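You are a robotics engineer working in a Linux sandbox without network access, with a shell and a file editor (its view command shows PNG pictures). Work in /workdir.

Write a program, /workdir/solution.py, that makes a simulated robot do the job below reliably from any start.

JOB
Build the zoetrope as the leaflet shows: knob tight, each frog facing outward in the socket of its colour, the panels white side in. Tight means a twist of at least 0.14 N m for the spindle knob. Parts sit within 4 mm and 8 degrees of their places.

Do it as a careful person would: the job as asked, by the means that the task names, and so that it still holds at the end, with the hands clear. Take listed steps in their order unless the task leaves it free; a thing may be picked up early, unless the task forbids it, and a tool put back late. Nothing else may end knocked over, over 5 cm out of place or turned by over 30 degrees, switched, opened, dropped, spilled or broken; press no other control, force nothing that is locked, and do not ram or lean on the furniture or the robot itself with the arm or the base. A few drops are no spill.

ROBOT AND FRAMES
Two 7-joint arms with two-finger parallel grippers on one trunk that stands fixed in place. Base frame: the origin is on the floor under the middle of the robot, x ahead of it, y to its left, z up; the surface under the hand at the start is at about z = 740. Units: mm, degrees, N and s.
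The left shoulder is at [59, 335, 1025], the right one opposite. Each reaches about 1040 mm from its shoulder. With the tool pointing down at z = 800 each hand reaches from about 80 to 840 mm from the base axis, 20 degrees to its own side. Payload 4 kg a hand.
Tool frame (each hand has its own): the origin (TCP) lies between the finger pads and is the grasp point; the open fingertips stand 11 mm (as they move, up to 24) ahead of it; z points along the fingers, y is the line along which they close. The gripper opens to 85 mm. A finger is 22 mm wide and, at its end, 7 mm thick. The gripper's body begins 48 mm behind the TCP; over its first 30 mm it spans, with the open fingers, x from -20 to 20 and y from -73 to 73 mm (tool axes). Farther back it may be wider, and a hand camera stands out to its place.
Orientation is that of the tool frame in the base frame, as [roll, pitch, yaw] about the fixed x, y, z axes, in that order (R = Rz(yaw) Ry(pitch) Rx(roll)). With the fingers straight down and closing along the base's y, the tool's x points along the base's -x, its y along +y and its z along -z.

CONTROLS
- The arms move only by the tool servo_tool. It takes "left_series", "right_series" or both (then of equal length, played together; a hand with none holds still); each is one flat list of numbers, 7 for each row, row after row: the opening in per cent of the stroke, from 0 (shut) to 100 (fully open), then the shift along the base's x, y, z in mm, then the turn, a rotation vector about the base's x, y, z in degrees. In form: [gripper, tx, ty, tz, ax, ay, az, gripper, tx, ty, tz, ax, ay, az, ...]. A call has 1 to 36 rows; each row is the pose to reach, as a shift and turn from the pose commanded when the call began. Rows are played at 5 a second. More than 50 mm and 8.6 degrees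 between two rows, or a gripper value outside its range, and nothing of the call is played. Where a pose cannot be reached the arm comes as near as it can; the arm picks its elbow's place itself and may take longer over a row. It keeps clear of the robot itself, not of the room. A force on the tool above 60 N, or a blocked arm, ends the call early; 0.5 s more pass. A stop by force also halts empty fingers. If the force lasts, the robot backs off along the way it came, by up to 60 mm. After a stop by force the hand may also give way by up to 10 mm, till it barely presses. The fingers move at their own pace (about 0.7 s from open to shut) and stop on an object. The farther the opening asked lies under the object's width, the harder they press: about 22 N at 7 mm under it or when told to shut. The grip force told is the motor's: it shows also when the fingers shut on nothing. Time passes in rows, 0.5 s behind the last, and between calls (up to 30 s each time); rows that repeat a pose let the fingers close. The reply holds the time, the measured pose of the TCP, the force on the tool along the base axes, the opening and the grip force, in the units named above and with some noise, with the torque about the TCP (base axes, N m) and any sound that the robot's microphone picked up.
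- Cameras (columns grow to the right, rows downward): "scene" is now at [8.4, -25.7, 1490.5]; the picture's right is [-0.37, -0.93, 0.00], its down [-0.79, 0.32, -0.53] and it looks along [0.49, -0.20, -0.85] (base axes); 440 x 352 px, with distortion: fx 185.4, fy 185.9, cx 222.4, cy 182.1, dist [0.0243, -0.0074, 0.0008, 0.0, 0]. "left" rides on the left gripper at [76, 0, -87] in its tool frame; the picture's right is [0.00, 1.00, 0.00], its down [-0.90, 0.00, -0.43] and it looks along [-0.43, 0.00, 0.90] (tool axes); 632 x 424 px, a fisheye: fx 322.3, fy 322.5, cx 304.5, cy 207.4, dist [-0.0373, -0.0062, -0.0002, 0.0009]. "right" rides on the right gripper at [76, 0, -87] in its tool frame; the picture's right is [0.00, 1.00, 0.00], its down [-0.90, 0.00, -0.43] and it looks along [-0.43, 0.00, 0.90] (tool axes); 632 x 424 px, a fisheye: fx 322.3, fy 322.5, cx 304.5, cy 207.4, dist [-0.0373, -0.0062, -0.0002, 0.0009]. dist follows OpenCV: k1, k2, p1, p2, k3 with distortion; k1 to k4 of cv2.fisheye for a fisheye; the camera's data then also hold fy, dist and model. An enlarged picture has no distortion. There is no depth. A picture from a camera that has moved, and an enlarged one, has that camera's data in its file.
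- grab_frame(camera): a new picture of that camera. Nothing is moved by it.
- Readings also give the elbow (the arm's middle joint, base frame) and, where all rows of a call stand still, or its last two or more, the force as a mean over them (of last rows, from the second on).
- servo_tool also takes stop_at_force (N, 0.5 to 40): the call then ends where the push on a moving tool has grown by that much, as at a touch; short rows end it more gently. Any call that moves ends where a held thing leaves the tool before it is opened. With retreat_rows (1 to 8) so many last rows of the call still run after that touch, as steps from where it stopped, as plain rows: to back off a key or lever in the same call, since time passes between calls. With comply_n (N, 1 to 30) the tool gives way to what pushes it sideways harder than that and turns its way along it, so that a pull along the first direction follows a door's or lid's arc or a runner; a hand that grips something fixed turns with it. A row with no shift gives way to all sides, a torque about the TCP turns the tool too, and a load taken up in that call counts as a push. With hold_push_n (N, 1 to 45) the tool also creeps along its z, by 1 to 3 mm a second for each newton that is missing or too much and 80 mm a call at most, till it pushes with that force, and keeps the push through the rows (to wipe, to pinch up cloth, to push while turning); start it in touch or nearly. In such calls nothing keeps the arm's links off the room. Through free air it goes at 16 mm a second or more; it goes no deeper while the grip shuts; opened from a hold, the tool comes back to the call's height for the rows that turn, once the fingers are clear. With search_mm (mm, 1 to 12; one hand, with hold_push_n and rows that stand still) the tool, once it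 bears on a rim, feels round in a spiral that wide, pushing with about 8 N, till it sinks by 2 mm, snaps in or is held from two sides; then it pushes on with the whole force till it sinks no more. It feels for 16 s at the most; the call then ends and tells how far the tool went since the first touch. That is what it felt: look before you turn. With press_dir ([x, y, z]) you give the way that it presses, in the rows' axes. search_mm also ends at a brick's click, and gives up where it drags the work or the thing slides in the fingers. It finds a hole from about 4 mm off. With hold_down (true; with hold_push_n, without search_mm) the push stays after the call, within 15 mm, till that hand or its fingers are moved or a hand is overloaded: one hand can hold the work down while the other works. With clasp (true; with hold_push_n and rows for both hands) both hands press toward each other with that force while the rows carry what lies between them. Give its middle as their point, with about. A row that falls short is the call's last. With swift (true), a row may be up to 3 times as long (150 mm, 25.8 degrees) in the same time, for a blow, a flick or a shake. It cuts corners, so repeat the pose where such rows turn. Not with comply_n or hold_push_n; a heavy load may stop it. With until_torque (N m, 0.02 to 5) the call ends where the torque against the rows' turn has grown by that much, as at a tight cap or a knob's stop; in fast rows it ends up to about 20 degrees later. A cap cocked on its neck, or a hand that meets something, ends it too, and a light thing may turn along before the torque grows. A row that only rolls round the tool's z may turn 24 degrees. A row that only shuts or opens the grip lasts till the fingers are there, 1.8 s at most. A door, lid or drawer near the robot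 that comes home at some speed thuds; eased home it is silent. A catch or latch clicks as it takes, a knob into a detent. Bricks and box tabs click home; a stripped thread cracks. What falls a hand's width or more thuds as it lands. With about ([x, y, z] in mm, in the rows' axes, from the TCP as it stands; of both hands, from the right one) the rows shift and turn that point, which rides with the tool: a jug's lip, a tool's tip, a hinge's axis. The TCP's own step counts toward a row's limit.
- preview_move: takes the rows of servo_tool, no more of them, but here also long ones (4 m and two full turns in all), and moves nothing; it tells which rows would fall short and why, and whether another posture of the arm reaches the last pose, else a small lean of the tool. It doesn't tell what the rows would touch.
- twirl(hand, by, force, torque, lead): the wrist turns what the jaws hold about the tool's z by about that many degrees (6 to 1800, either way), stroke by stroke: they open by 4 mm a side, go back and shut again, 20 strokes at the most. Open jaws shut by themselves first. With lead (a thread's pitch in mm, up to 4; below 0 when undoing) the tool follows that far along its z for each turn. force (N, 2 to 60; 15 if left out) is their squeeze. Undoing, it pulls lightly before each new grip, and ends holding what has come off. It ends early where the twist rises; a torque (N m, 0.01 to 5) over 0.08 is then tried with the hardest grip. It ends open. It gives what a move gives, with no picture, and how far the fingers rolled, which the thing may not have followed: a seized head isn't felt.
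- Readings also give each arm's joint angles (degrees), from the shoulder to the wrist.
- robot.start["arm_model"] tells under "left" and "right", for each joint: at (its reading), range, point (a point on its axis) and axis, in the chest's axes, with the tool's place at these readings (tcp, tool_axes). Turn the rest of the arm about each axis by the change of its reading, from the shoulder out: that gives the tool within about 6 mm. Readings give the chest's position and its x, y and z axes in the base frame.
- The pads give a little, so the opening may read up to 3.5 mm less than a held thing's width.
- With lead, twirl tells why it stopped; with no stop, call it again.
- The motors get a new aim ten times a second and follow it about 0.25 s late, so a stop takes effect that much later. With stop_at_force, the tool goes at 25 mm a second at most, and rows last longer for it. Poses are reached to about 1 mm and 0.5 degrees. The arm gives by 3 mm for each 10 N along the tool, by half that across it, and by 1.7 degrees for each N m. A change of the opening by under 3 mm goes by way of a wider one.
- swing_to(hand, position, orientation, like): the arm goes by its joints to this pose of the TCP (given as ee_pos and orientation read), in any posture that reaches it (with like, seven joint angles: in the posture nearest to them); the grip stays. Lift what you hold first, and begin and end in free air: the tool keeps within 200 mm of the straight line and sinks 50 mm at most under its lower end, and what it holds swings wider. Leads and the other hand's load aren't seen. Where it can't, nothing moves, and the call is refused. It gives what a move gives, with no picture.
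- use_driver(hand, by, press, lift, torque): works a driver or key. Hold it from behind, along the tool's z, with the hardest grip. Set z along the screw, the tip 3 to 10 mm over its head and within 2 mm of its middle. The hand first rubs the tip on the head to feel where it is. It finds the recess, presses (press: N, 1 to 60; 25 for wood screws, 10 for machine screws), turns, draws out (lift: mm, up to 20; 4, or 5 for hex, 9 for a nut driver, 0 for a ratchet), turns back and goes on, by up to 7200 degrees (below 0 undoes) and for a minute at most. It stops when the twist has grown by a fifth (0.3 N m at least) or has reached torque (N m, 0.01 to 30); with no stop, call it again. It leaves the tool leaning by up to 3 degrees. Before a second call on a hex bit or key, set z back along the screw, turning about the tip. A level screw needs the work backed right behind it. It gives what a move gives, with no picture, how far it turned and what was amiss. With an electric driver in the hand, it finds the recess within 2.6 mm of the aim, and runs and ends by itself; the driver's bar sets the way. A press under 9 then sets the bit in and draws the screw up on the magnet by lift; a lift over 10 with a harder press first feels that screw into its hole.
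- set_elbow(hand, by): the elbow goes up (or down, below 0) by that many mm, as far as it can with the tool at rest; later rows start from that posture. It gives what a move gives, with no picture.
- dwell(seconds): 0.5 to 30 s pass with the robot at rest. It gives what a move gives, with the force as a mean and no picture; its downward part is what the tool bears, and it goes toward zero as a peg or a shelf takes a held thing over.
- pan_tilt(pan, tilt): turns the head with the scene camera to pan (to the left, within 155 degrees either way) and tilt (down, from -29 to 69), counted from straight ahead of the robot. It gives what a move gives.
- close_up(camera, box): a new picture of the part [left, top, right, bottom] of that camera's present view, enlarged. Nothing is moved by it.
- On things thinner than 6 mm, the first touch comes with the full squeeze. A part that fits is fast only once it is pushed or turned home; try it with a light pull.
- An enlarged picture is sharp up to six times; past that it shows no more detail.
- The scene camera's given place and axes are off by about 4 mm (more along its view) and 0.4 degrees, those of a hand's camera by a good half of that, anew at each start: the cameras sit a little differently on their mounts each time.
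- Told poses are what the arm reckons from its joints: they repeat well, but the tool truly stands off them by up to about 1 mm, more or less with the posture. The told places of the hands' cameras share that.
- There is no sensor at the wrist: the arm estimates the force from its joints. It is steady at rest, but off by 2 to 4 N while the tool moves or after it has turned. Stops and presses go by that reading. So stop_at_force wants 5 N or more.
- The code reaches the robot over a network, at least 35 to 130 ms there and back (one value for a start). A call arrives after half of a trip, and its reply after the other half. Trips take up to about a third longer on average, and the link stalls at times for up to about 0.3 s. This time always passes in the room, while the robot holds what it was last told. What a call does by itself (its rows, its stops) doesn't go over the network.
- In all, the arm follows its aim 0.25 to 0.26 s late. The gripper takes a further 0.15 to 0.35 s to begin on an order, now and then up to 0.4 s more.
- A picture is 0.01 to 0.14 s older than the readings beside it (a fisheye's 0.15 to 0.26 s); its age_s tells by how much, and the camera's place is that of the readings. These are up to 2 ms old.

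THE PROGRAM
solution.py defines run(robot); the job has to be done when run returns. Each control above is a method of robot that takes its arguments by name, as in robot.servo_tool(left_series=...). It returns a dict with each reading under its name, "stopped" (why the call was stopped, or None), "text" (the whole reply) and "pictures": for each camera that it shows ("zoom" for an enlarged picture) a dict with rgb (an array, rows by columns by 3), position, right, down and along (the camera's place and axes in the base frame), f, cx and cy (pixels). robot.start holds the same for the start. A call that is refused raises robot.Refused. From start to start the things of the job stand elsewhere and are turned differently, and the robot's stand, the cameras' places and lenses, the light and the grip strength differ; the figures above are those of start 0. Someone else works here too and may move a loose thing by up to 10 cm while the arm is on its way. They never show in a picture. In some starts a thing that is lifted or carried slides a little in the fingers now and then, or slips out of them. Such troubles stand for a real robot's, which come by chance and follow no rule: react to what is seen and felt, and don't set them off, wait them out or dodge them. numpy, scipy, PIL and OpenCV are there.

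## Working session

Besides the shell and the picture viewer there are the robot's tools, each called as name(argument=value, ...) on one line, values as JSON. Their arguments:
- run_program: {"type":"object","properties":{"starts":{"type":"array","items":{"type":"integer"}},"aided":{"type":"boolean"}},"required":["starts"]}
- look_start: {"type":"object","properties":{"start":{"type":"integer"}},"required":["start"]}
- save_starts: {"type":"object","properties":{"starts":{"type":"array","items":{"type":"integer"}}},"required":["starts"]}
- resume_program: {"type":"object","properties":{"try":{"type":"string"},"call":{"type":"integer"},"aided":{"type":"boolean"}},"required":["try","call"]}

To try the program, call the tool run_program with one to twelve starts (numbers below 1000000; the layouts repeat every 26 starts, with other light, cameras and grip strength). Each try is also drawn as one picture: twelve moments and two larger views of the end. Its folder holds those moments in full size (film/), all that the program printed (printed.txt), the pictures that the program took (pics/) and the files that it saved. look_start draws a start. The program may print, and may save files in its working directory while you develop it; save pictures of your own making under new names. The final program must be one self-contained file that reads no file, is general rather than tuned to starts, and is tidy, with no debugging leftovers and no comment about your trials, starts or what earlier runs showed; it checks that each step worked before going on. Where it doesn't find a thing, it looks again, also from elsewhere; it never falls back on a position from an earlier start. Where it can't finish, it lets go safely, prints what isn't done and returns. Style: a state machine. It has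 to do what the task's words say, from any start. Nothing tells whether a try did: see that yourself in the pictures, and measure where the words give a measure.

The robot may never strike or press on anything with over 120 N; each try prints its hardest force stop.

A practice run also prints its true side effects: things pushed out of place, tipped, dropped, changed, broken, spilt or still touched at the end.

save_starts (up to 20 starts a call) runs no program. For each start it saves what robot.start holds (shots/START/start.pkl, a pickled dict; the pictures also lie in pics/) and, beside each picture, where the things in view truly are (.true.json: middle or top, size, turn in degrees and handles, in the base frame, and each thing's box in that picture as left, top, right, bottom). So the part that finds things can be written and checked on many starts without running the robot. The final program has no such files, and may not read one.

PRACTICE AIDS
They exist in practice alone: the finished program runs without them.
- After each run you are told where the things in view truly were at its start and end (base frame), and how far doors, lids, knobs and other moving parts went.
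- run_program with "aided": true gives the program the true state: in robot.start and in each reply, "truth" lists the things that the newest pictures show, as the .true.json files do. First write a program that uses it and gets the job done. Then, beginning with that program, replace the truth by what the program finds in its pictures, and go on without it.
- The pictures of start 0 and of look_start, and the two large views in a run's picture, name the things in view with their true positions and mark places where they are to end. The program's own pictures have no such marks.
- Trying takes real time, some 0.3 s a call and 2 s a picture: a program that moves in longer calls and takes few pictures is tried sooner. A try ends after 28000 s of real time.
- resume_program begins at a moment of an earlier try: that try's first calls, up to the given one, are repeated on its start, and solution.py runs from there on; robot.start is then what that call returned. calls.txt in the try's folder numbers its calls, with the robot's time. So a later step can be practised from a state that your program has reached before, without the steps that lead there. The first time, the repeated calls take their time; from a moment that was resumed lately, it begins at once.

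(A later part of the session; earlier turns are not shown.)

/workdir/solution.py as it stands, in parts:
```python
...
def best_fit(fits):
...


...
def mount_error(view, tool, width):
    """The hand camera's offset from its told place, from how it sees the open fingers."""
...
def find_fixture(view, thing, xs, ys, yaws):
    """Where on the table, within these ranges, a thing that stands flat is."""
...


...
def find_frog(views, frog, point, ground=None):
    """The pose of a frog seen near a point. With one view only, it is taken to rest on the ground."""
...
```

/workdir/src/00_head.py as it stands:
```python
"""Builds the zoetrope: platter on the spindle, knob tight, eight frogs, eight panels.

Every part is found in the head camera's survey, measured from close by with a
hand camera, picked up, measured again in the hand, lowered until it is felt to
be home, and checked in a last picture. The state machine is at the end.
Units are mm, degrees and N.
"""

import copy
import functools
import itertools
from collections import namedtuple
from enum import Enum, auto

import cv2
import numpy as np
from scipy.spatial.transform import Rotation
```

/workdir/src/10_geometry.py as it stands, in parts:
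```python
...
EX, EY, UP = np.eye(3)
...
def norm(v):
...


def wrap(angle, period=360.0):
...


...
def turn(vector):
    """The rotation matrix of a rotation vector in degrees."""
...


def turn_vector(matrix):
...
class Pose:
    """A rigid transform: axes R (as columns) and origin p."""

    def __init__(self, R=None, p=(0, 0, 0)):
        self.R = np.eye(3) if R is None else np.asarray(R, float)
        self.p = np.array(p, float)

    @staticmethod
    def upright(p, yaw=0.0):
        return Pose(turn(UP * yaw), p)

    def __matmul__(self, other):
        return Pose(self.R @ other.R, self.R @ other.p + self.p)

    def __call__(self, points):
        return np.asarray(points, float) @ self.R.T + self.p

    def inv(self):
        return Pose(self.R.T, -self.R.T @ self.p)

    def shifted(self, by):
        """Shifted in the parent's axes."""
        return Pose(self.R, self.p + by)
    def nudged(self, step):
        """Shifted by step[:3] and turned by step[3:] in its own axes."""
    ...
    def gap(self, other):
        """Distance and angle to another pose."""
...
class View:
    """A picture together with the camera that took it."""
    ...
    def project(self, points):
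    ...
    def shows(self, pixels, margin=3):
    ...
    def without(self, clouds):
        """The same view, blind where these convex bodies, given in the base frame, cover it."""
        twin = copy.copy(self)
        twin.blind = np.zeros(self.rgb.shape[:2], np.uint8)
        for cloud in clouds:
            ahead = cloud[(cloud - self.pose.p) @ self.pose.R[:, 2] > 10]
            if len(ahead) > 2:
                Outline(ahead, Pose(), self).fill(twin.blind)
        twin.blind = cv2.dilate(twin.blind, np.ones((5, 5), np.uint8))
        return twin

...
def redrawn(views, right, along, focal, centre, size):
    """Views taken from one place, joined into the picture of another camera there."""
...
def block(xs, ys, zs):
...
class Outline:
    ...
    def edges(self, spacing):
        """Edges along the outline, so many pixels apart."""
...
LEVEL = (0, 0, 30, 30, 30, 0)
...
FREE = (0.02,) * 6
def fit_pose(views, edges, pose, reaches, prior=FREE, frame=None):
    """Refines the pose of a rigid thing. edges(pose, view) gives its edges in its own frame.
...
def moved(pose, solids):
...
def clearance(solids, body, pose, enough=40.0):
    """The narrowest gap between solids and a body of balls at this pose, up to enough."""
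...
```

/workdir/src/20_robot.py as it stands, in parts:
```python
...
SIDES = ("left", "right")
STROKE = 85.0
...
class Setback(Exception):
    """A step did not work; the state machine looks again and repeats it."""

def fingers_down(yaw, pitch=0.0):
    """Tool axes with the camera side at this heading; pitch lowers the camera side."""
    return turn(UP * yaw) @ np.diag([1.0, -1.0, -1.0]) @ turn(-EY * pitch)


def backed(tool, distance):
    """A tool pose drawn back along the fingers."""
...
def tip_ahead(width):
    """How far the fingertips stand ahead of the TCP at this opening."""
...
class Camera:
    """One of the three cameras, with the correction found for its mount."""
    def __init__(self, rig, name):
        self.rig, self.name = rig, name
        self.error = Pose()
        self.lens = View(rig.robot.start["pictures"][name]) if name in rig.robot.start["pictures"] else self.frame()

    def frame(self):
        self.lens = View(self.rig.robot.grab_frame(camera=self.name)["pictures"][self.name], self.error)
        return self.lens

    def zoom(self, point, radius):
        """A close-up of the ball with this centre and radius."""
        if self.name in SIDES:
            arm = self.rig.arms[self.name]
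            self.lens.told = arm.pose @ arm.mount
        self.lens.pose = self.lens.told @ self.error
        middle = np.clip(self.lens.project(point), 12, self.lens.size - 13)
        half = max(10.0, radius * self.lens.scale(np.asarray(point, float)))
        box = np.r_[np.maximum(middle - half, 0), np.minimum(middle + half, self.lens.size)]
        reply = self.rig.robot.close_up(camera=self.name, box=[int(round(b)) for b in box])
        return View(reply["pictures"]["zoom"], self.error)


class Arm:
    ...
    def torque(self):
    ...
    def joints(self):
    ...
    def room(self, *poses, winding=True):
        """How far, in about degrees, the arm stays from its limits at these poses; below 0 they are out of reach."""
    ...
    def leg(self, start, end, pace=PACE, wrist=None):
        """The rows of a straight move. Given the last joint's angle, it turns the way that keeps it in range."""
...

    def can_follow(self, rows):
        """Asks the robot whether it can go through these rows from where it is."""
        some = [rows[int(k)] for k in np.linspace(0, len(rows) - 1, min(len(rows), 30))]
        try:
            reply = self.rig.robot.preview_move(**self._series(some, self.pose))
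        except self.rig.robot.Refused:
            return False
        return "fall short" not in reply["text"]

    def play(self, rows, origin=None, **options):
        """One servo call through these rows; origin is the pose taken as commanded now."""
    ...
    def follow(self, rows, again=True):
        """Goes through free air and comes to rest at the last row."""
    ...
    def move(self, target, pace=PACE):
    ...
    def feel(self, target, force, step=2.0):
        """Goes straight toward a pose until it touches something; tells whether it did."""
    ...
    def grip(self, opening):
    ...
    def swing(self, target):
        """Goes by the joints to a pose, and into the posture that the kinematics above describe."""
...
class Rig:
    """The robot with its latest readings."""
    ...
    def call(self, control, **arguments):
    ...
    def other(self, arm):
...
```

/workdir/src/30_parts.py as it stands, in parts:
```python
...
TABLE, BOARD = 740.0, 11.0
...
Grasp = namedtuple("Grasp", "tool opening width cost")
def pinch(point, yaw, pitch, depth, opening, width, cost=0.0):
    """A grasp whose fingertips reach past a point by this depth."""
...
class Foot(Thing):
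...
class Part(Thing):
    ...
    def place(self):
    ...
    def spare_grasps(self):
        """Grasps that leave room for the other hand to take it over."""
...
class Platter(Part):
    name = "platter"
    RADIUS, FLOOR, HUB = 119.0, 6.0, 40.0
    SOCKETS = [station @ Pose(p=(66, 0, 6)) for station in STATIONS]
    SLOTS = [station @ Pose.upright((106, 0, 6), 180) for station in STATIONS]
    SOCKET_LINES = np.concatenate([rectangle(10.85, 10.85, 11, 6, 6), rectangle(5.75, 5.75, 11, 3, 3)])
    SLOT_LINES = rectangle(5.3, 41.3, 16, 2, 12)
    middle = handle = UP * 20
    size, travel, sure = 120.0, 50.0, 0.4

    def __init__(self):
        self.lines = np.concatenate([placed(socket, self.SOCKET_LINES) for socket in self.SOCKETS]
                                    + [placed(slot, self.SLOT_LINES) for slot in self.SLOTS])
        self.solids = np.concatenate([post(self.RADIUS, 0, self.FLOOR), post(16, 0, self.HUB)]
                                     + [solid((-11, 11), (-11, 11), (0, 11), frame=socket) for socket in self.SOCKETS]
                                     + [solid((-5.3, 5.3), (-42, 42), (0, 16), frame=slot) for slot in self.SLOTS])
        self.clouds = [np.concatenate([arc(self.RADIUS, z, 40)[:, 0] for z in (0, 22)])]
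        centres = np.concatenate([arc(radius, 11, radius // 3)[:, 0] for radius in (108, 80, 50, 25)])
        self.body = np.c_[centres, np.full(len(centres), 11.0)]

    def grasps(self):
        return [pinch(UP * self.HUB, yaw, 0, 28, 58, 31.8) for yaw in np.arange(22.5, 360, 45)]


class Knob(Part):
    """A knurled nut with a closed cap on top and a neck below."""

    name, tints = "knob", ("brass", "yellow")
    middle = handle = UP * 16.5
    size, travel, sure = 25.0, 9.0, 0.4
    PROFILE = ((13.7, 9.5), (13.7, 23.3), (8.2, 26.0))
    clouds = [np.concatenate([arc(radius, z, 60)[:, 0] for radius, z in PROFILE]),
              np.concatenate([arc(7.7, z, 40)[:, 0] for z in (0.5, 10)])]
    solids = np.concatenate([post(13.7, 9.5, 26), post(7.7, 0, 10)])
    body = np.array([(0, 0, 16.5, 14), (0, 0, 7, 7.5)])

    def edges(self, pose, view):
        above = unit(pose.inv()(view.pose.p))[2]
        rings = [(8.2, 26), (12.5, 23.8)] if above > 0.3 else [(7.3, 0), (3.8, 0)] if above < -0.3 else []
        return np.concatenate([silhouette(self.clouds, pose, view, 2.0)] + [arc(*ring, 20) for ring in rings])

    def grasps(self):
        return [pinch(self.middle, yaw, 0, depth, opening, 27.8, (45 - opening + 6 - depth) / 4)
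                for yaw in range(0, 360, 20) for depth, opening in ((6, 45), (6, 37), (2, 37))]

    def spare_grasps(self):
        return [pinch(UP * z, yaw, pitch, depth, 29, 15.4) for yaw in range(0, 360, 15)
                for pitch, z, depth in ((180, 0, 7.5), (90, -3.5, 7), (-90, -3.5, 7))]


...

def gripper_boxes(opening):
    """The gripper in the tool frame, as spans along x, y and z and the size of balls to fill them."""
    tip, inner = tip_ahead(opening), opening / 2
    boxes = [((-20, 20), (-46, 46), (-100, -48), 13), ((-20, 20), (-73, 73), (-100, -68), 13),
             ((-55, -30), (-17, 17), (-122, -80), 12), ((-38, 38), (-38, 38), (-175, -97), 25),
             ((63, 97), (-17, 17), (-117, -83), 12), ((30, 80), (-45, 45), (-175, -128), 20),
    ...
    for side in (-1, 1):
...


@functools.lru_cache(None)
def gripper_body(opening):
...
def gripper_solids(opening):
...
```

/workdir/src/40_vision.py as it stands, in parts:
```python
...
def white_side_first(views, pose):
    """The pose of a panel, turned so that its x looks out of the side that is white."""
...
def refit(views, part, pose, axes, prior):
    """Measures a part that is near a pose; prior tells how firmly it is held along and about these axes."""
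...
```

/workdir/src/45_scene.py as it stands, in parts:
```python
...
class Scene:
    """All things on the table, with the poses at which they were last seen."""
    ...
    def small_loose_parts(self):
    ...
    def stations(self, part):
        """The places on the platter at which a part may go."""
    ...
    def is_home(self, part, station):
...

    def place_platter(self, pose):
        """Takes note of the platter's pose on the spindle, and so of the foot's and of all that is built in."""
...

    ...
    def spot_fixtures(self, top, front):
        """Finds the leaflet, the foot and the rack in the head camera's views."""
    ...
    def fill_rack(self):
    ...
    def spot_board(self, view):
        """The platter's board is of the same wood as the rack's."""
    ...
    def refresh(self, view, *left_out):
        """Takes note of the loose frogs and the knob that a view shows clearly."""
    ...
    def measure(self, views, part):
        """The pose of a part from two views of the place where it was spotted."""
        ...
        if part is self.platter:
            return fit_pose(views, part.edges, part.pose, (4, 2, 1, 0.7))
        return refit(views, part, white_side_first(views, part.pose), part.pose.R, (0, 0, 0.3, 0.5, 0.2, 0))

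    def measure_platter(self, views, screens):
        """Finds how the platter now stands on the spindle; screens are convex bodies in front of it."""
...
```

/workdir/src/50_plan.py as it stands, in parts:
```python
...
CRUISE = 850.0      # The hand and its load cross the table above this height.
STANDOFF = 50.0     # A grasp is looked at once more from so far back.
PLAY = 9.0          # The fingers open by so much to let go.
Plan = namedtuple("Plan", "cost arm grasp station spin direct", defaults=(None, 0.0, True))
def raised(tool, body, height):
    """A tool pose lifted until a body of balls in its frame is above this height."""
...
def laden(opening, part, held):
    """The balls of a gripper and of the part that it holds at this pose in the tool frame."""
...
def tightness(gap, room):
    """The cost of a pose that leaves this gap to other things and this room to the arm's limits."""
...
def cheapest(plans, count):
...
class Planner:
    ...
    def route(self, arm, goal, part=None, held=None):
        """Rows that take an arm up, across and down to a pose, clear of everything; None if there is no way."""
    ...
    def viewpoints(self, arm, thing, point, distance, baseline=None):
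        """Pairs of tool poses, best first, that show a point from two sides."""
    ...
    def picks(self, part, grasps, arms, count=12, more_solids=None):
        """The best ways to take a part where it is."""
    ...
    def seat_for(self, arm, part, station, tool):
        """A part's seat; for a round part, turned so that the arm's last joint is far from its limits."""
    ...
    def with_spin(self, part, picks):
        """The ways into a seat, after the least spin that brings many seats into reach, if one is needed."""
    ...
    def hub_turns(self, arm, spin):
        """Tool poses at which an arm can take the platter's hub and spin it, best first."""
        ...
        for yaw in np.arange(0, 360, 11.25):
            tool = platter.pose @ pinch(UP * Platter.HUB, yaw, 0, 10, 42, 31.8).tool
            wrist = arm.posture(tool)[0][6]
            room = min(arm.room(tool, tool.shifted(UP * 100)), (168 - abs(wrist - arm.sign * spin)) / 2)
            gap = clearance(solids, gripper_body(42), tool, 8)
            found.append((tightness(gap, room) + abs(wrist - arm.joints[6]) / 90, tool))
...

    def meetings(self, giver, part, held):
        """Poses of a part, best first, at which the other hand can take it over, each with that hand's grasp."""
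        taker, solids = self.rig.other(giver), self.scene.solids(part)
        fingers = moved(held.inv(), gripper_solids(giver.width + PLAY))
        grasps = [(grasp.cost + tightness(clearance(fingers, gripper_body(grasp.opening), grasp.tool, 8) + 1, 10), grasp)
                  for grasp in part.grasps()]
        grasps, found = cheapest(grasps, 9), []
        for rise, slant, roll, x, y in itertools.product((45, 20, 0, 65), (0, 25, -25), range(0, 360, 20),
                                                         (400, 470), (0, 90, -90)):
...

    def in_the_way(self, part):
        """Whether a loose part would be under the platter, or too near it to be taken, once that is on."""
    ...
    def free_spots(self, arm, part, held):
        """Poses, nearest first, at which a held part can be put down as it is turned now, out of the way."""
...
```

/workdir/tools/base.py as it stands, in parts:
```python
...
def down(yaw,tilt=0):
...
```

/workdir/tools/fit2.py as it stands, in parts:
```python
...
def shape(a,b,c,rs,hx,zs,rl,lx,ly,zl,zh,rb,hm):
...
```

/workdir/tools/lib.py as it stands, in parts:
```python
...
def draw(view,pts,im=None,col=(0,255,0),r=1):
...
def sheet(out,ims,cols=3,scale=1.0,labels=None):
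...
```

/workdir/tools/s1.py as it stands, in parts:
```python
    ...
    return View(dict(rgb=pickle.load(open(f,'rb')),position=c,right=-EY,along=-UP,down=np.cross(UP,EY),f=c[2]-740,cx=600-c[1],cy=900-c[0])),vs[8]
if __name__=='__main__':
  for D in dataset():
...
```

```bash
cd /workdir && cat > src/60_machine.py <<'E'
# --------------------------------------------------------------------------
# The state machine
# --------------------------------------------------------------------------

TIGHT = 0.14        # N m that the knob must take.
PATIENCE = 7        # Setbacks after which a part is given up.

IN_HAND = (0.2, 1.5, 1.0, 1.0, 0.2, 1.0)
AT_REST = (0.1, 0.1, 3.0, 2.0, 2.0, 0.3)


class State(Enum):
    PREPARE = auto()
    SURVEY = auto()
    CHOOSE = auto()
    SEARCH = auto()
    LOCATE = auto()
    PLAN = auto()
    SPIN = auto()
    PICK = auto()
    SET_ASIDE = auto()
    HAND_OVER = auto()
    CARRY = auto()
    INSERT = auto()
    TIGHTEN = auto()
    RELEASE = auto()
    INSPECT = auto()
    RECOVER = auto()
    FINISH = auto()
    DONE = auto()


class Builder:
    """Each state is the method of its name; it returns the next state, or raises a Setback."""

    def __init__(self, robot):
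        self.rig, self.scene = Rig(robot), Scene()
        self.planner = Planner(self.rig, self.scene)
        self.arms = list(self.rig.arms.values())
        self.arm = self.rig.arms["right"]
        self.part = None            # The part that is worked on,
        self.aside = False          # whether it is only to be moved out of the way,
        self.plans = []             # the ways to do so, the chosen one first,
        self.held = None            # and its pose in the tool frame while self.arm holds it.
        self.surveyed, self.inspected = False, True
        self.setbacks = 0

    def run(self):
        state = State.PREPARE
        while state is not State.DONE:
            state = self.step(state)
        missing = [part.name for part in self.scene.parts if not part.fitted]
        print(f"Not done: {', '.join(missing)}." if missing else "The zoetrope is built.")

    def step(self, state):
        try:
            return getattr(self, state.name.lower())()
        except (Setback, self.rig.robot.Refused, np.linalg.LinAlgError) as trouble:
            print(f"{state.name.lower()}: {trouble}")
            return {State.RECOVER: State.CHOOSE, State.FINISH: State.DONE}.get(state, State.RECOVER)

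    # Moves and looks that several states share.

    def go(self, arm, courses):
        """Takes an arm to the start of the first course of poses that it can follow; returns that course's number."""
        load = (self.part, self.held) if self.held and arm is self.arm else ()
        for number, course in enumerate(courses):
            rows = self.planner.route(arm, course[0], *load)
            if rows and arm.can_follow(rows, course[1:]):
                arm.follow(rows)
                return number
        raise Setback(f"the {arm.side} arm finds no way")

    def park(self, arm):
        if not arm.parked:
            arm.follow(self.planner.route(arm, arm.park, *((self.part, self.held) if self.held and arm is self.arm else ()))
                       or arm.way_home())
        if arm.twisted:
            arm.swing(arm.park)

    def use(self, arm):
        """Makes room for an arm."""
        self.park(self.rig.other(arm))
        if arm.twisted:
            self.park(arm)

    def overview(self):
        """The table from the head camera, drawn as if seen from above at a pixel per mm."""
        for arm in self.arms:
            self.park(arm)
        tiles = [self.rig.head.zoom((x, y, TABLE + 20), 185) for x in (320, 640) for y in (-640, -320, 0, 320)]
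        x, y, z = tiles[0].pose.p
        return redrawn(tiles, -EY, -UP, z - TABLE, (620 - y, 950 - x), (1470, 820))

    def look_twice(self, arm, thing, point, distance, radii, baseline=None):
        """Two pictures of a point from a hand camera, showing so much around it."""
        self.use(arm)
        pairs = self.planner.viewpoints(arm, thing, point, distance, baseline)
        second = pairs[self.go(arm, pairs)][1]
        views = [arm.camera.zoom(point, radii[0])]
        arm.move(second)
        return views + [arm.camera.zoom(point, radii[1])]

    def nearest_arm(self, point):
        return min(self.arms, key=lambda arm: abs(norm((point - arm.shoulder)[:2]) - 430) + 80 * arm.parked)

    def look_at_platter(self, arm):
        view = arm.camera.zoom(self.scene.platter.place, 150)
        load = self.part.clouds if self.held and arm is self.arm else []
        self.scene.measure_platter([view], [(arm.pose @ self.held)(cloud) for cloud in load])

    def look_at_load(self):
        """Measures how the part sits in the hand."""
        arm, part = self.arm, self.part
        if not self.holding():
            raise Setback(f"the {part.name} is no longer in the hand")
        part.pose = arm.pose @ self.held
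        view = arm.camera.zoom(part.place, part.size)
        pose, merit = refit([view], part, part.pose, arm.pose.R, IN_HAND)
        if merit > 0.75 * part.sure:
            part.pose, self.held = pose, arm.pose.inv() @ pose

    def holding(self):
        return self.held is not None and self.arm.width > 0.5 * self.plans[0].grasp.width

    def take(self, arm, grasp):
        """From the standoff: looks at the part once more, closes in and grips. Returns its pose in the tool frame."""
        part = self.part
        view = arm.camera.zoom(part.place, part.size)
        pose, merit = refit([view], part, part.pose, arm.pose.R, AT_REST)
        if merit < 0.75 * part.sure or norm(pose(part.middle) - part.place) > 6:
            raise Setback(f"the {part.name} is not where it was")
        part.pose = pose
        tool = pose @ grasp.tool
        arm.move(backed(tool, 0.7 * STANDOFF), 8)
        if arm.feel(tool, 8, 4.0):
            if arm.pose.gap(tool)[0] > 3.5:
                raise Setback(f"the fingers met something on the way to the {part.name}")
            arm.move(backed(arm.pose, 1.5))
        arm.grip(0)
        if abs(arm.width - grasp.width) > 1.5 + 0.12 * grasp.width + 2 * (grasp.width == 8):
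            raise Setback(f"the fingers shut to {arm.width:.0f} mm, which is not the {part.name}")
        held = grasp.tool.inv()
        return held.shifted((arm.pose.inv()(part.place) - held(part.middle)) * (1, 0, 1))

    def let_go(self, arm, distance=STANDOFF):
        if arm.opening < arm.width - 1:
            arm.grip(arm.width + PLAY)
        arm.move(backed(arm.pose, distance), 10)

    def over_seat(self, height):
        """The tool pose that holds the part so high above the point where it enters its seat."""
        seat = self.planner.seat_for(self.arm, self.part, self.plans[0].station, self.held.inv())
        return seat.shifted(UP * (self.part.travel + height)) @ self.held.inv()

    # The states.

    def prepare(self):
        """Parks the arms, and finds how each hand camera sits from how it sees its own fingers."""
        for arm in self.arms:
            if arm.width < STROKE - 1:
                arm.grip(STROKE)
            fits = [mount_error(arm.camera.frame(), arm.pose, arm.width)]
            if not arm.parked:
                arm.follow(arm.way_home())
            self.park(arm)
            fits.append(mount_error(arm.camera.frame(), arm.pose, arm.width))
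            good = [np.r_[fit.pose.p, turn_vector(fit.pose.R)] for fit in fits if fit.merit > 0.8]
            if not good:
                arm.move(Pose(arm.pose.R, (420, 250 * arm.sign, 1090)))
                raise Setback(f"the {arm.side} camera does not show the fingers clearly")
            arm.camera.error = Pose().nudged(np.mean(good, 0))
        self.rig.call("pan_tilt", pan=-12, tilt=57)
        self.rig.head.frame()
        return State.SURVEY

    def survey(self):
        """Finds everything with the head camera, then measures the foot and the rack from close by."""
        scene, head = self.scene, self.rig.head
        top = self.overview()
        scene.spot_fixtures(top, head.zoom((700, -130, 900), 350))
        rough = scene.foot.pose
        self.measure_foot(self.rig.arms["right"])
        shift = (scene.foot.pose.p - rough.p) * (1, 1, 0)
        head.error = head.error.shifted(shift @ head.lens.told.R)
        for seen in (top, scene.leaflet, scene.rack):
            seen.pose = seen.pose.shifted(shift)
        scene.platter.pose, _ = scene.spot(top, scene.platter)
        if not scene.platter.pose:
            raise Setback("the platter was not found")
        scene.spot_board(top)
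        scene.refresh(top)
        views = self.look_twice(self.rig.arms["left"], scene.rack, scene.rack.pose((30, 0, 110)), 230, (260, 260))
        scene.rack.pose, _ = fit_pose(views, scene.rack.edges, scene.rack.pose, (8, 5, 3, 1.5), LEVEL)
        scene.fill_rack()
        for view in views:
            scene.refresh(view)
        self.surveyed = True
        return State.CHOOSE

    def measure_foot(self, arm):
        foot = self.scene.foot
        views = self.look_twice(arm, foot, foot.pose(UP * Foot.COLLAR), 250, (170, 100))
        x, y, _ = foot.pose.p
        rough, _ = find_fixture(views[0], foot, (x - 120, x + 120), (y - 120, y + 120), [0])
        pose, merit = fit_pose(views, foot.edges, rough, (3, 1.5, 0.8), (0, 0, 0.3, 30, 30, 30))
        if merit < 0.35:
            raise Setback("the foot was not found")
        foot.pose = pose

    def choose(self):
        """Picks the next part, in the leaflet's order."""
        scene, planner = self.scene, self.planner
        if not self.surveyed or self.setbacks > 8 * PATIENCE:
            return State.PREPARE if self.setbacks < 3 else State.FINISH
        if self.held:
            return State.RECOVER
        waiting = []
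        for stage in scene.stages:
            waiting = [part for part in stage if not part.fitted and part.setbacks < PATIENCE]
            if waiting or (len(stage) == 1 and not stage[0].fitted):
                break
        self.part = None
        if not self.inspected and waiting in ([], scene.panels):
            return State.INSPECT
        if not waiting:
            return State.FINISH
        blocking = [part for part in scene.small_loose_parts() if not scene.platter.fitted and part.pose
                    and part.setbacks < PATIENCE and planner.in_the_way(part)]
        self.aside = bool(blocking)
        seen = [part for part in blocking or waiting if part.pose]
        if not seen:
            self.part = waiting[0]
            return State.SEARCH
        best = {part: (self.ways(part) or [Plan(60, self.nearest_arm(part.place), None)])[0] for part in seen}
        self.part = min(seen, key=lambda part: best[part].cost + 10 * (part.setbacks // 2) + part.middle[2] / 5)
        self.arm = best[self.part].arm
        return State.LOCATE

    def ways(self, part):
        if not self.aside:
            return self.planner.plans(part)
        return (self.planner.picks(part, part.grasps(), self.arms)
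                or self.planner.picks(part, part.spare_grasps(), self.arms))

    def search(self):
        """Looks for a lost part with the head camera, then with the hands from all over the table."""
        scene, part = self.scene, self.part
        top = self.overview()
        scene.refresh(top, part)
        fit = scene.spot(top, part)
        stops = [scene.foot.pose(UP * 110)] + list(scene.rack.pose(block((-80, 190), (30, -250, -600), [110])))
        for point in stops:
            if fit.merit < part.sure:
                with contextlib.suppress(Setback):
                    views = self.look_twice(self.nearest_arm(point), None, point, 200, (220, 220))
                    fit = best_fit([fit] + [scene.spot(view, part) for view in views])
        if fit.merit < part.sure / 3:
            part.setbacks += 2
            raise Setback(f"the {part.name} is nowhere to be seen")
        part.pose, part.merit = fit
        return State.CHOOSE

    def locate(self):
        """Measures the part from two sides with the hand that is to take it."""
        scene, part = self.scene, self.part
        if part is scene.platter and (part.setbacks or self.arm.side == "left"):
            self.measure_foot(self.arm)
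        on_edge = isinstance(part, Panel) and abs(part.pose.R[2, 0]) < 0.5
        views = self.look_twice(self.arm, part, part.place, 200 + part.size / 2, (part.size + 100, part.size + 15),
                                part.pose.R[:, 0] if on_edge else None)
        scene.refresh(views[0], part)
        fit = scene.measure(views, part)
        if fit.merit < part.sure or norm(fit.pose(part.middle) - part.place) > 25:
            pose, part.merit = best_fit([fit, scene.spot(views[0], part)])
            part.pose = pose if part.merit > part.sure / 2 else None
            raise Setback(f"the {part.name} is not where it was")
        part.pose, part.merit = fit
        return State.PLAN

    def plan(self):
        """Decides how to take the part, unless it turns out to be home."""
        scene, part = self.scene, self.part
        if scene.knob.fitted:
            for station in scene.stations(part):
                if scene.is_home(part, station):
                    part.station, part.fitted = station, True
                    return State.CHOOSE
        self.plans = self.ways(part)
        if not self.plans:
            raise Setback(f"there is no way to take the {part.name}")
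        return State.SPIN if self.plans[0].spin else State.PICK

    def spin(self):
        """Turns the platter by its hub, so that the seat comes into reach."""
        platter, angle = self.scene.platter, self.plans[0].spin
        free = [self.rig.other(self.arm)] if self.held else [self.arm, self.rig.other(self.arm)]
        arm = next((arm for arm in free if self.planner.hub_turns(arm, angle)), free[0])
        tools, half = self.planner.hub_turns(arm, angle), Pose(turn(-UP * angle / 2))
        self.use(arm)
        arm.opening = Platter.HUB_GRASP.opening
        tool = tools[self.go(arm, [[backed(tool, 80), tool, tool @ half, tool @ half @ half] for tool in tools])]
        on_hub = platter.pose.inv() @ tool
        self.look_at_platter(arm)
        tool = platter.pose @ on_hub
        arm.move(backed(tool, 60), 10)
        if arm.feel(tool, 8, 4.0):
            raise Setback("the fingers met something on the way to the hub")
        arm.grip(Platter.HUB_GRASP.width - 4)
        arm.follow(arm.leg(tool, tool @ half) + arm.leg(tool @ half, tool @ half @ half))
        self.let_go(arm, 80)
        self.scene.place_platter(platter.pose @ Pose(turn(UP * angle)))
        self.look_at_platter(arm)
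        self.part.setbacks += 0.5
        return State.CARRY if self.held else State.PLAN

    def pick(self):
        """Takes the part from where it stands or lies."""
        part, plans = self.part, [plan for plan in self.plans if not plan.spin]
        self.arm = arm = plans[0].arm
        own = list({id(plan.grasp): plan for plan in reversed(plans) if plan.arm is arm}.values())
        own = cheapest(own, 8)
        self.use(arm)
        tools = [part.pose @ plan.grasp.tool for plan in own]
        try:
            self.plans = [own[self.go(arm, [[backed(tool, STANDOFF), tool] for tool in tools])]]
        except NoWay:
            self.plans = [plan for plan in self.plans if plan.spin or plan.arm is not arm]
            if not self.plans:
                raise
            return State.SPIN if self.plans[0].spin else State.PICK
        arm.grip(self.plans[0].grasp.opening)
        self.held = self.take(arm, self.plans[0].grasp)
        if part is self.scene.knob and self.scene.platter.fitted and self.scene.on_spindle(part):
            return State.TIGHTEN
        if arm.feel(arm.pose.shifted(UP * 20), 20, 4.0):
            self.held = None
            raise Setback(f"the {part.name} does not come free")
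        return State.SET_ASIDE if self.aside else State.CARRY if self.plans[0].direct else State.HAND_OVER

    def set_aside(self):
        """Puts the part down, turned as it was, where it is not in the way."""
        arm, part = self.arm, self.part
        part.pose = arm.pose @ self.held
        spots = self.planner.free_spots(arm, part, self.held)
        tools = [spot @ self.held.inv() for spot in spots]
        spot = spots[self.go(arm, [[tool.shifted(UP * 25), tool] for tool in tools])]
        if spot.tilt < 1:
            self.look_at_load()
        tool = spot @ self.held.inv()
        arm.move(tool.shifted(UP * 8), 8)
        arm.feel(tool.shifted(-UP * 6), 6)
        part.pose, self.held = arm.pose @ self.held, None
        part.setbacks += 0.5
        self.let_go(arm)
        return State.CHOOSE

    def hand_over(self):
        """Holds the part out to the other hand, which takes it the way that it can be built in."""
        giver, part = self.arm, self.part
        taker = self.rig.other(giver)
        self.use(giver)
        meetings = self.planner.meetings(giver, part, self.held)
        _, grasp = meetings[self.go(giver, [[pose @ self.held.inv()] for pose, _ in meetings])]
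        part.pose = giver.pose @ self.held
        back = backed(part.pose @ grasp.tool, 2 * STANDOFF)
        taker.opening, views = grasp.opening, []
        for side in (-35, 35):
            self.go(taker, [[back.nudged([0, side, 0, 0, 0, 0])]])
            views.append(taker.camera.zoom(part.place, part.size + 15))
        if not self.holding():
            raise Setback(f"the {part.name} is no longer in the hand")
        fit = refit(views, part, part.pose, part.pose.R, FREE[:5] + (30 * (part is self.scene.knob),))
        if isinstance(part, Frog):
            fit = best_fit([fit, find_frog(views, part, part.place)])
        if fit.merit < 0.75 * part.sure:
            raise Setback(f"the {part.name} was not seen in the hand")
        part.pose, self.held = fit.pose, giver.pose.inv() @ fit.pose
        grasps = [grasp for _, grasp in self.planner.takeovers(giver, part, self.held)
                  if taker.room(part.pose @ grasp.tool) > 0]
        tools = [part.pose @ grasp.tool for grasp in grasps]
        grasp = grasps[self.go(taker, [[backed(tool, STANDOFF), tool] for tool in tools])]
        taker.grip(grasp.opening)
        self.held = self.take(taker, grasp)
        self.arm, self.plans = taker, [Plan(0, taker, grasp)]
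        self.let_go(giver, 2 * STANDOFF)
        return State.CARRY

    def carry(self):
        """Brings the part over its seat, and measures both on the way down."""
        arm, part, scene = self.arm, self.part, self.scene
        self.use(arm)
        grasp = self.plans[0].grasp._replace(tool=self.held.inv())
        plans = self.planner.with_spin(part, [Plan(0, arm, grasp)])
        if not plans:
            raise Setback(f"the {arm.side} arm cannot bring the {part.name} to its seat")
        self.plans = plans
        if plans[0].spin:
            return State.SPIN
        seat = scene.seat(part, plans[0].station)
        beside = -20 * seat.R[:, 0] * isinstance(part, Panel)
        self.go(arm, [[self.over_seat(CRUISE - seat.p[2] - part.travel).shifted(beside), self.over_seat(-part.travel)]])
        for height in (14, 4):
            if scene.platter.fitted:
                self.look_at_platter(arm)
            self.look_at_load()
            arm.move(self.over_seat(height).shifted(beside * (height > 10)), 10)
        return State.INSERT

    def insert(self):
        """Lowers the part until it bears; if that is on a rim, feels round for the opening."""
        arm, part = self.arm, self.part
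        home = self.over_seat(-part.travel)
        slack = 3.0 + part.travel * (part is self.scene.knob)
        touched = arm.feel(home.shifted(-UP * 6), 7)
        if touched and arm.pose.p[2] - home.p[2] > slack and self.holding():
            arm.play([arm.pose] * 4, hold_push_n=8, search_mm=5, press_dir=[0, 0, -1])
        if not touched or not self.holding() or arm.pose.p[2] - home.p[2] > slack:
            raise Setback(f"the {part.name} ended {arm.pose.p[2] - home.p[2]:.0f} mm above its seat")
        part.pose = arm.pose @ self.held
        return State.TIGHTEN if part is self.scene.knob else State.RELEASE

    def tighten(self):
        """Screws the knob down, following it with the fingers, and measures the twist that it takes."""
        arm, knob, grasp = self.arm, self.part, self.plans[0].grasp
        self.held = None
        for _ in range(8):
            reply = self.rig.call("twirl", hand=arm.side, by=720, lead=Knob.LEAD, torque=1.5 * TIGHT)
            arm.opening = arm.width
            axis = self.scene.platter.pose.p
            guess = Pose(p=np.r_[axis[:2], knob.pose.p[2] - Knob.LEAD * reply["fingers rolled"] / 360])
            knob.pose, merit = refit([arm.camera.zoom(knob.place, knob.size)], knob, guess, np.eye(3),
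                                     (3, 3, 0, 30, 30, 30))
            if merit < 0.75 * knob.sure:
                raise Setback("the knob is no longer on the spindle")
            arm.move(Pose(fingers_down(arm.pose.yaw), np.r_[axis[:2], knob.pose(grasp.tool.p)[2]]))
            if reply["stopped"] and self.scene.is_home(knob, None) and self.twist(arm) > 1.2 * TIGHT:
                return State.RELEASE
        raise Setback("the knob does not get tight")

    def twist(self, arm):
        """Turns the knob against its stop. The torque that goes when the fingers open is what it took."""
        opening = arm.opening
        arm.grip(0)
        idle = arm.torque[2]
        for _ in range(12):
            arm.play([arm.pose @ Pose(turn(UP * 1.0))] * 3)
            if arm.torque[2] - idle > 2 * TIGHT:
                break
        loaded = arm.torque[2]
        arm.grip(opening)
        return loaded - arm.torque[2]

    def release(self):
        """Lets go, draws back and looks whether the part stayed home."""
        arm, part, scene = self.arm, self.part, self.scene
        station, self.held = self.plans[0].station, None
        self.let_go(arm, STANDOFF + 30 * (part is scene.platter))
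        if part is scene.platter:
            seat = scene.seat(part, None)
            self.look_at_platter(arm)
            part.fitted = part.pose.gap(seat)[0] < 6
        else:
            self.look_at_platter(arm)
            view = arm.camera.zoom(part.place, part.size)
            part.pose, merit = refit([view], part, scene.seat(part, station), np.eye(3), (0.1, 0.1, 1, 0.5, 0.5, 0.1))
            part.station, part.fitted = station, merit > 0.75 * part.sure and scene.is_home(part, station)
        self.inspected = False
        return State.CHOOSE if part.fitted else State.LOCATE

    def inspect(self):
        """Looks over all that is built in; a part that is not seen in its seat is taken up again."""
        scene, self.inspected = self.scene, True
        self.arm = self.nearest_arm(scene.platter.place)
        views = self.look_twice(self.arm, scene.platter, scene.platter.pose(UP * 70), 240, (125, 125))
        scene.measure_platter(views, [])
        for part in scene.frogs + scene.panels:
            if part.fitted:
                seat = white_side_first(views, part.pose) if isinstance(part, Panel) else part.pose
                part.pose, merit = refit(views, part, seat, np.eye(3), (0.1, 0.1, 0.1, 0.3, 0.3, 0.1))
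                part.fitted = merit > 0.75 * part.sure and scene.is_home(part, part.station)
        return State.CHOOSE

    def recover(self):
        """Gets the hands clear after a setback. A part that is still held is tried again, then put down."""
        arm, part = self.arm, self.part
        self.setbacks += 1
        if part:
            part.setbacks += 1
        if self.held and not self.holding():
            part.pose, part.merit, self.held = None, 0.0, None
        for free in self.arms:
            if not free.parked and not (self.held and free is arm):
                self.let_go(free)
        if not self.held:
            return State.CHOOSE
        if part.setbacks > PATIENCE + 2:
            return State.FINISH
        arm.move(raised(arm.pose, laden(arm.width, part, self.held), CRUISE), 10)
        if self.aside or part.setbacks >= PATIENCE or int(part.setbacks) % 4 == 3:
            return State.SET_ASIDE
        return State.CARRY if self.plans[0].direct else State.HAND_OVER

    def finish(self):
        """Lowers and lets go of whatever is still held, and takes both hands away."""
        if self.holding():
            while not self.arm.feel(self.arm.pose.shifted(-UP * 60), 7, 4.0) and self.arm.pose.p[2] > TABLE + 30:
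                pass
            self.held = None
            self.let_go(self.arm)
        for arm in self.arms:
            self.park(arm)
        return State.DONE


def run(robot):
    Builder(robot).run()
E
python3 - <<'E'
p='/workdir/src/20_robot.py';s=open(p).read()
s=s.replace('''def fingers_down''','''class NoWay(Setback):
    """An arm cannot get to where it is wanted; it has not moved."""


def fingers_down''')
s=s.replace('''    def can_follow(self, rows):
        """Asks the robot whether it can go through these rows from where it is."""
        some = [rows[int(k)] for k in np.linspace(0, len(rows) - 1, min(len(rows), 30))]
''','''    def way_home(self):
        """Rows that lead up, over everything on the table, to the parking place."""
        x, y, z = self.pose.p
        high = Pose(self.pose.R, (min(x, 430.0), y, max(z, 1080.0)))
        return self.leg(self.pose, high) + self.leg(high, self.park, wrist=self.joints[6])

    def can_follow(self, rows, onward):
        """Asks the robot whether it can go through these rows from where it is, and on through some more poses."""
        some = [rows[int(k)] for k in np.linspace(0, len(rows) - 1, min(len(rows), 24))] + onward
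''')
s=s.replace('''        if self.name in SIDES:
            arm = self.rig.arms[self.name]
            self.lens.told = arm.pose @ arm.mount
''','''        arm = self.rig.arms.get(self.name)
        if arm:
            self.lens.told = arm.pose @ arm.mount
''')
s=s.replace('''        return View(reply["pictures"]["zoom"], self.error)
''','''        view = View(reply["pictures"]["zoom"], self.error)
        return view.without([arm.pose(block(*box[:3])) for box in finger_boxes(arm.width)]) if arm else view
''')
s=s.replace('"""A close-up of the ball with this centre and radius."""','"""A close-up of the ball with this centre and radius, blind where the fingers are."""')
open(p,'w').write(s)
p='/workdir/src/60_machine.py';s=open(p).read()
s=s.replace('raise Setback(f"the {arm.side} arm finds no way")','raise NoWay(f"the {arm.side} arm finds no way")');open(p,'w').write(s)
p='/workdir/src/00_head.py';s=open(p).read()
s=s.replace("import copy\n","import contextlib\nimport copy\n");open(p,'w').write(s)
p='/workdir/src/10_geometry.py';s=open(p).read()
s=s.replace('''        twin.blind = np.zeros(self.rgb.shape[:2], np.uint8)
''','''        twin.blind = np.zeros(self.rgb.shape[:2], np.uint8) if self.blind is None else self.blind.copy()
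''');open(p,'w').write(s)
p='/workdir/src/30_parts.py';s=open(p).read()
a=s.index("def gripper_boxes");b=s.index("@functools")
s=s[:a]+'''def finger_boxes(opening):
    """The fingers in the tool frame, as spans along x, y and z and the size of balls to fill them."""
    tip, inner = tip_ahead(opening), opening / 2
    return [(xs, sorted(side * np.array(ys)), zs, radius) for side in (-1, 1) for xs, ys, zs, radius in (
        ((-11, 11), (inner, inner + 6.5), (tip - 37.5, tip), 3.25),
        ((-8, 8), (inner + 4, inner + 13.5), (tip - 45, tip - 7), 4.75),
        ((-19, 19), (inner + 2, inner + 32), (-75, tip - 41), 9))]


def gripper_boxes(opening):
    """The fingers, the gripper's body, the camera and the wrist."""
    return finger_boxes(opening) + [
        ((-20, 20), (-46, 46), (-100, -48), 13), ((-20, 20), (-73, 73), (-100, -68), 13),
        ((-55, -30), (-17, 17), (-122, -80), 12), ((-38, 38), (-38, 38), (-175, -97), 25),
        ((63, 97), (-17, 17), (-117, -83), 12), ((30, 80), (-45, 45), (-175, -128), 20),
        ((-48, 48), (-48, 48), (-370, -150), 48)]


'''+s[b:]
s=s.replace("    middle = handle = UP * 20\n","    HUB_GRASP = pinch(UP * HUB, 0, 0, 10, 42, 31.8)\n    middle = handle = UP * 20\n")
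s=s.replace("    PROFILE = ((13.7","    LEAD = 1.25\n    PROFILE = ((13.7")
open(p,'w').write(s)
p='/workdir/src/45_scene.py';s=open(p).read()
s=s.replace('''    def place_platter''','''    def on_spindle(self, part):
        return norm((part.pose.p - self.foot.pose.p)[:2]) < 4 and part.pose.tilt < 10

    def place_platter''')
s=s.replace('''            return fit_pose(views, part.edges, part.pose, (4, 2, 1, 0.7))
''','''            rough = self.spot(views[0], part)
            return fit_pose(views, part.edges, rough.pose, (5, 3, 1.5, 0.8)) if rough.pose else rough
''')
open(p,'w').write(s)
p='/workdir/src/50_plan.py';s=open(p).read()
s=s.replace("platter.pose @ pinch(UP * Platter.HUB, yaw, 0, 10, 42, 31.8).tool","platter.pose @ Pose(turn(UP * yaw)) @ Platter.HUB_GRASP.tool").replace("gripper_body(42)","gripper_body(Platter.HUB_GRASP.opening)")
s=s.replace('''    def meetings(self''','''    @staticmethod
    def takeovers(giver, part, held):
        """The grasps, each with its cost, that keep clear of the hand that holds a part."""
        fingers = moved(held.inv(), gripper_solids(giver.width + PLAY))
        return cheapest([(grasp.cost + tightness(clearance(fingers, gripper_body(grasp.opening), grasp.tool) + 1, 10),
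                          grasp) for grasp in part.grasps()], 12)

    def meetings(self''')
s=s.replace('''        fingers = moved(held.inv(), gripper_solids(giver.width + PLAY))
        grasps = [(grasp.cost + tightness(clearance(fingers, gripper_body(grasp.opening), grasp.tool, 8) + 1, 10), grasp)
                  for grasp in part.grasps()]
        grasps, found = cheapest(grasps, 9), []
''','''        grasps, found = self.takeovers(giver, part, held), []
''')
open(p,'w').write(s)
E
cat > tools/debug.py <<'E'

# ---- development-only tracing, left out of the final build
import time as _time, pickle as _pickle, os as _os, traceback as _tb, builtins as _bi
np.set_printoptions(precision=1,suppress=True,linewidth=200)
_LOG=None
def _log(*a):
    if _LOG: _bi.print(*a,file=_LOG,flush=True)
    else: _bi.print(*a)
def print(*a): _log('!!',*a)
def _pp(p): return 'None' if p is None else '[%.1f %.1f %.1f] y%.1f t%.1f'%(*p.p,p.yaw,p.tilt)
class _Trace:
    def __init__(s,robot):
        s._r=robot;s.start=dict(robot.start);s.Refused=robot.Refused;s.n=0;s.t0=_time.time();s.rec=[];s.t=0
        if 'arm_model' not in s.start: s.start['arm_model']=_ARM
        s.start.setdefault('pictures',{});s.start.pop('truth',None)
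        s.rec.append(('start',{},s.strip(s.start)))
    def strip(s,r): return {**r,'pictures':{c:{k:v for k,v in p.items() if k!='rgb'} for c,p in r.get('pictures',{}).items()}}
    def __getattr__(s,name):
        f=getattr(s._r,name)
        def g(**k):
            s.n+=1
            try: r=f(**k)
            except s.Refused as e:
                s.rec.append((name,k,str(e)));_log(f"  #{s.n} {name} REFUSED {e}");raise
            x=s.strip(r)
            if name not in('close_up','grab_frame'): x.pop('truth',None)
            s.rec.append((name,k,x));r.pop('truth',None);s.t=r.get('time',s.t)
            if name in('close_up','grab_frame'): _log(f"  #{s.n} pic {k.get('camera')}");return r
            if name=='preview_move':
                if 'short' in r['text']: _log(f"  #{s.n} preview {r['text'][:200]}")
                return r
            h=k.get('hand') or ('left' if 'left_series' in k else 'right')
            ex={a:(b[:90] if isinstance(b,str) else b) for a,b in r.items() if not a.startswith(('left_','right_','chest','head','stopped in')) and 'joints allow' not in a and a not in('text','truth','pictures','time') and b is not None}
            op={a:b for a,b in k.items() if not a.endswith('series') and a not in('hand','position','like','orientation','press_dir')}
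            _log(f"  #{s.n} t{r['time']} {name[:5]} {h[0]} {r[h+'_ee_pos']} {r[h+'_orientation']} F{r[h+'_contact_force']} T{r[h+'_torque'][2]} w{r[h+'_grip_width']} q{[int(v) for v in r[h+'_joint angles']]} {op or ''} {ex or ''}".replace(', ',','))
            return r
        return g
def _spy(name):
    f=globals()[name]
    def g(*a,**k):
        r=f(*a,**k)
        if name=='refit':
            part,pose,axes=a[1:4];_log('    refit %s m%.2f d%s r%s'%(part.name,r.merit,(r.pose(part.handle)-pose(part.handle))@axes,turn_vector(r.pose.R@pose.R.T)@axes),'tip',(r.pose.p-pose.p)@axes)
        else: _log('    %s m%.2f %s'%(name,r.merit,_pp(r.pose)))
        return r
    globals()[name]=g
for _n in('refit','mount_error','find_fixture'): _spy(_n)
def _P(p): return None if p is None else (p.R.tolist(),p.p.tolist())
def _U(p): return None if p is None else Pose(*p)
def _snap(b):
    plain=lambda o:{k:(v.item() if isinstance(v,np.generic) else v) for k,v in vars(o).items() if isinstance(v,(int,float,bool,np.generic,type(None))) and k not in('pose','part','held')}
    return dict(things={t.name:(_P(t.pose),plain(t)) for t in b.scene.things},me=plain(b),part=b.part and b.part.name,arm=b.arm.side,held=_P(b.held),
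      plans=[(float(p.cost),p.arm.side,(_P(p.grasp.tool),)+tuple(float(v) for v in p.grasp[1:]),p.station,float(p.spin),p.direct) for p in b.plans[:12]],
      cams={c.name:_P(c.error) for c in [b.rig.head]+[a.camera for a in b.arms]},open={a.side:float(a.opening) for a in b.arms})
def _restore(b,s):
    for t in b.scene.things:
        p,d=s['things'][t.name];t.pose=_U(p);vars(t).update(d)
        if t.name==s['part']: b.part=t
    vars(b).update(s['me']);b.arm=b.rig.arms[s['arm']];b.held=_U(s['held'])
    b.plans=[Plan(c,b.rig.arms[a],Grasp(_U(g[0]),*g[1:]),st,sp,d) for c,a,g,st,sp,d in s['plans']]
    for c in [b.rig.head]+[a.camera for a in b.arms]: c.error=_U(s['cams'][c.name])
    for a in b.arms: a.opening=s['open'][a.side]
class _Builder(Builder):
    snaps=[];events=[];stop=None
    def step(b,state):
        tr=b.rig.robot;b.snaps.append((state.name,tr.n,_snap(b)))
        _log(f"== {len(b.snaps)-1} {state.name} {b.part.name if b.part else ''} {b.arm.side} t{tr.t} w{_time.time()-tr.t0:.0f}",_pp(b.part.pose)+' m%.2f'%b.part.merit if b.part else '',
             'c%.1f st%s spin%s'%(b.plans[0].cost,b.plans[0].station,b.plans[0].spin) if b.plans and state.name in('PICK','SPIN','INSERT') else '')
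        if b.stop and b.stop(state): return State.DONE
        try: n=super().step(state)
        except Exception: _log(_tb.format_exc());b.events.append('CRASH '+state.name);return State.DONE
        if n is State.RECOVER: b.events.append(state.name[:4].lower()+':'+(b.part.name.replace(' frog','').replace('anel ','') if b.part else ''))
        if tr.t>_TMAX: b.events.append('TIMEOUT');return State.DONE
        return n
    def look_at_platter(b,arm):
        o=b.scene.platter.pose;super().look_at_platter(arm);n=b.scene.platter.pose;_log('    platter',_pp(n),'d',n.p-o.p,'%.1f'%wrap(n.yaw-o.yaw))
_TMAX=2400;_RESUME=None;_STOP=None
def run(robot):
    global _LOG
    _LOG=open('trace.txt','w');tr=_Trace(robot);b=_Builder(tr)
    if _STOP: b.stop=lambda st:_STOP(b,st)
    try:
        if _RESUME:
            _restore(b,_RESUME[2]);st=State[_RESUME[0]]
            while st is not State.DONE: st=b.step(st)
        else: b.run()
    finally: _pickle.dump(dict(rec=tr.rec,snaps=b.snaps,events=b.events),open('rec.pkl','wb'))
    _bi.print(sum(p.fitted for p in b.scene.parts),'fitted',' '.join(b.events)[:300])
E
grep '^_ARM' runs/015_start16/solution.py >> tools/debug.py
cat > tools/final.sh <<'E'
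#!/bin/bash
cd /workdir; python3 - <<'P'
import glob
open('solution.py','w').write('\n\n\n'.join(open(f).read().strip('\n') for f in sorted(glob.glob('src/*.py')))+'\n')
P
python3 -m py_compile solution.py; wc -l solution.py
E
chmod +x tools/final.sh
cat > tools/replay.py <<'E'
"""replay.py RUN START SNAP : reruns one state offline on the recorded replies"""
from lib import *
import lib
exec(compile(open('/workdir/tools/debug.py').read(),'debug','exec'),lib.__dict__)
from lib import *
from lib import _restore,_snap,_pp,_Builder
class End(Exception): pass
class Rep:
    class Refused(Exception): pass
    def __init__(s,run,start):
        s.dir='/workdir/runs/%03d_start%d'%(run,start);D=pickle.load(open(s.dir+'/rec.pkl','rb'));s.rec,s.snaps,s.events=D['rec'],D['snaps'],D['events'];s.n=0;s.start=s.full(0);s.t=0;s.t0=0;s.views=[]
    def full(s,n):
        r=dict(s.rec[n][2]);r['pictures']={c:{**p,'rgb':np.array(Image.open('%s/pics/%03d_%s.png'%(s.dir,s.picno(n),c)).convert('RGB'))} for c,p in r['pictures'].items() if n==0 or s.rec[n][0] in('close_up','grab_frame')};return r
    def picno(s,n):
        if n==0: return 0
        if not hasattr(s,'map'):
            s.map={}
            for c in('zoom','left','right','scene'):
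                fs=sorted(int(os.path.basename(f).split('_')[0]) for f in glob.glob(s.dir+'/pics/*_%s.png'%c));fs=[f for f in fs if f]
                s.map.update(zip([i for i,x in enumerate(s.rec) if i and isinstance(x[2],dict) and c in x[2]['pictures']],fs))
        return s.map[n]
    def __getattr__(s,name):
        if name.startswith('_') or name=='map': raise AttributeError
        def g(**k):
            if name=='preview_move' and (s.n+1>=len(s.rec) or s.rec[s.n+1][0]!=name): return dict(text='ok')
            while s.n+1<len(s.rec) and s.rec[s.n+1][0]!=name and s.rec[s.n+1][0]=='preview_move': s.n+=1
            if s.n+1>=len(s.rec) or s.rec[s.n+1][0]!=name: raise End(name)
            s.n+=1
            if isinstance(s.rec[s.n][2],str): raise s.Refused(s.rec[s.n][2])
            return s.full(s.n)
        return g
    def at(s,k):
        s.n=0;b=Builder(s);name,n,sn=s.snaps[k];_restore(b,sn);s.n=n
        for x in s.rec[1:n+1]:
            if x[0] not in('close_up','grab_frame','preview_move') and isinstance(x[2],dict): b.rig.reading.update(x[2])
        h=[i for i in range(1,n+1) if s.rec[i][0]=='grab_frame' and s.rec[i][1]['camera']=='scene']
        if h: b.rig.head.lens=View(s.full(h[-1])['pictures']['scene'])
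        s.views=[]
        for c in [b.rig.head]+[a.camera for a in b.arms]:
            def z(p,r,c=c): v=Camera.zoom(c,p,r);s.views.append(v);return v
            c.zoom=z
        return b,State[name]
    def step(s,k):
        b,st=s.at(k)
        try: r=b.step(st)
        except End as e: r='end at '+str(e)
        return b,r
def overlay(v,things,r=.8):
    im=v.rgb.copy()
    if v.blind is not None: im[cv2.morphologyEx(v.blind,cv2.MORPH_GRADIENT,np.ones((2,2),np.uint8))>0]=(255,0,255)
    for t in things:
        if t.pose:
            e=t.pose(t.edges(t.pose,v)[:,0]);draw(v,e[v.shows(v.project(e))],im,r=r)
    return im
from builtins import print
if __name__=='__main__':
    R=Rep(int(sys.argv[1]),int(sys.argv[2]));ims=[];lb=[]
    for k in sys.argv[3:]:
        b,r=R.step(int(k));print(k,R.snaps[int(k)][0],'->',r,_pp(b.part.pose) if b.part else '')
        for v in R.views[-6:]: ims.append(overlay(v,[b.part,b.scene.platter] if b.part else b.scene.things));lb.append(k+' '+R.snaps[int(k)][0])
    if ims: sheet('a',ims,3,.8,lb)
E
echo "_TMAX=700" | tools/exp.sh; wc -l solution.py
```

```text
2240 solution.py
```

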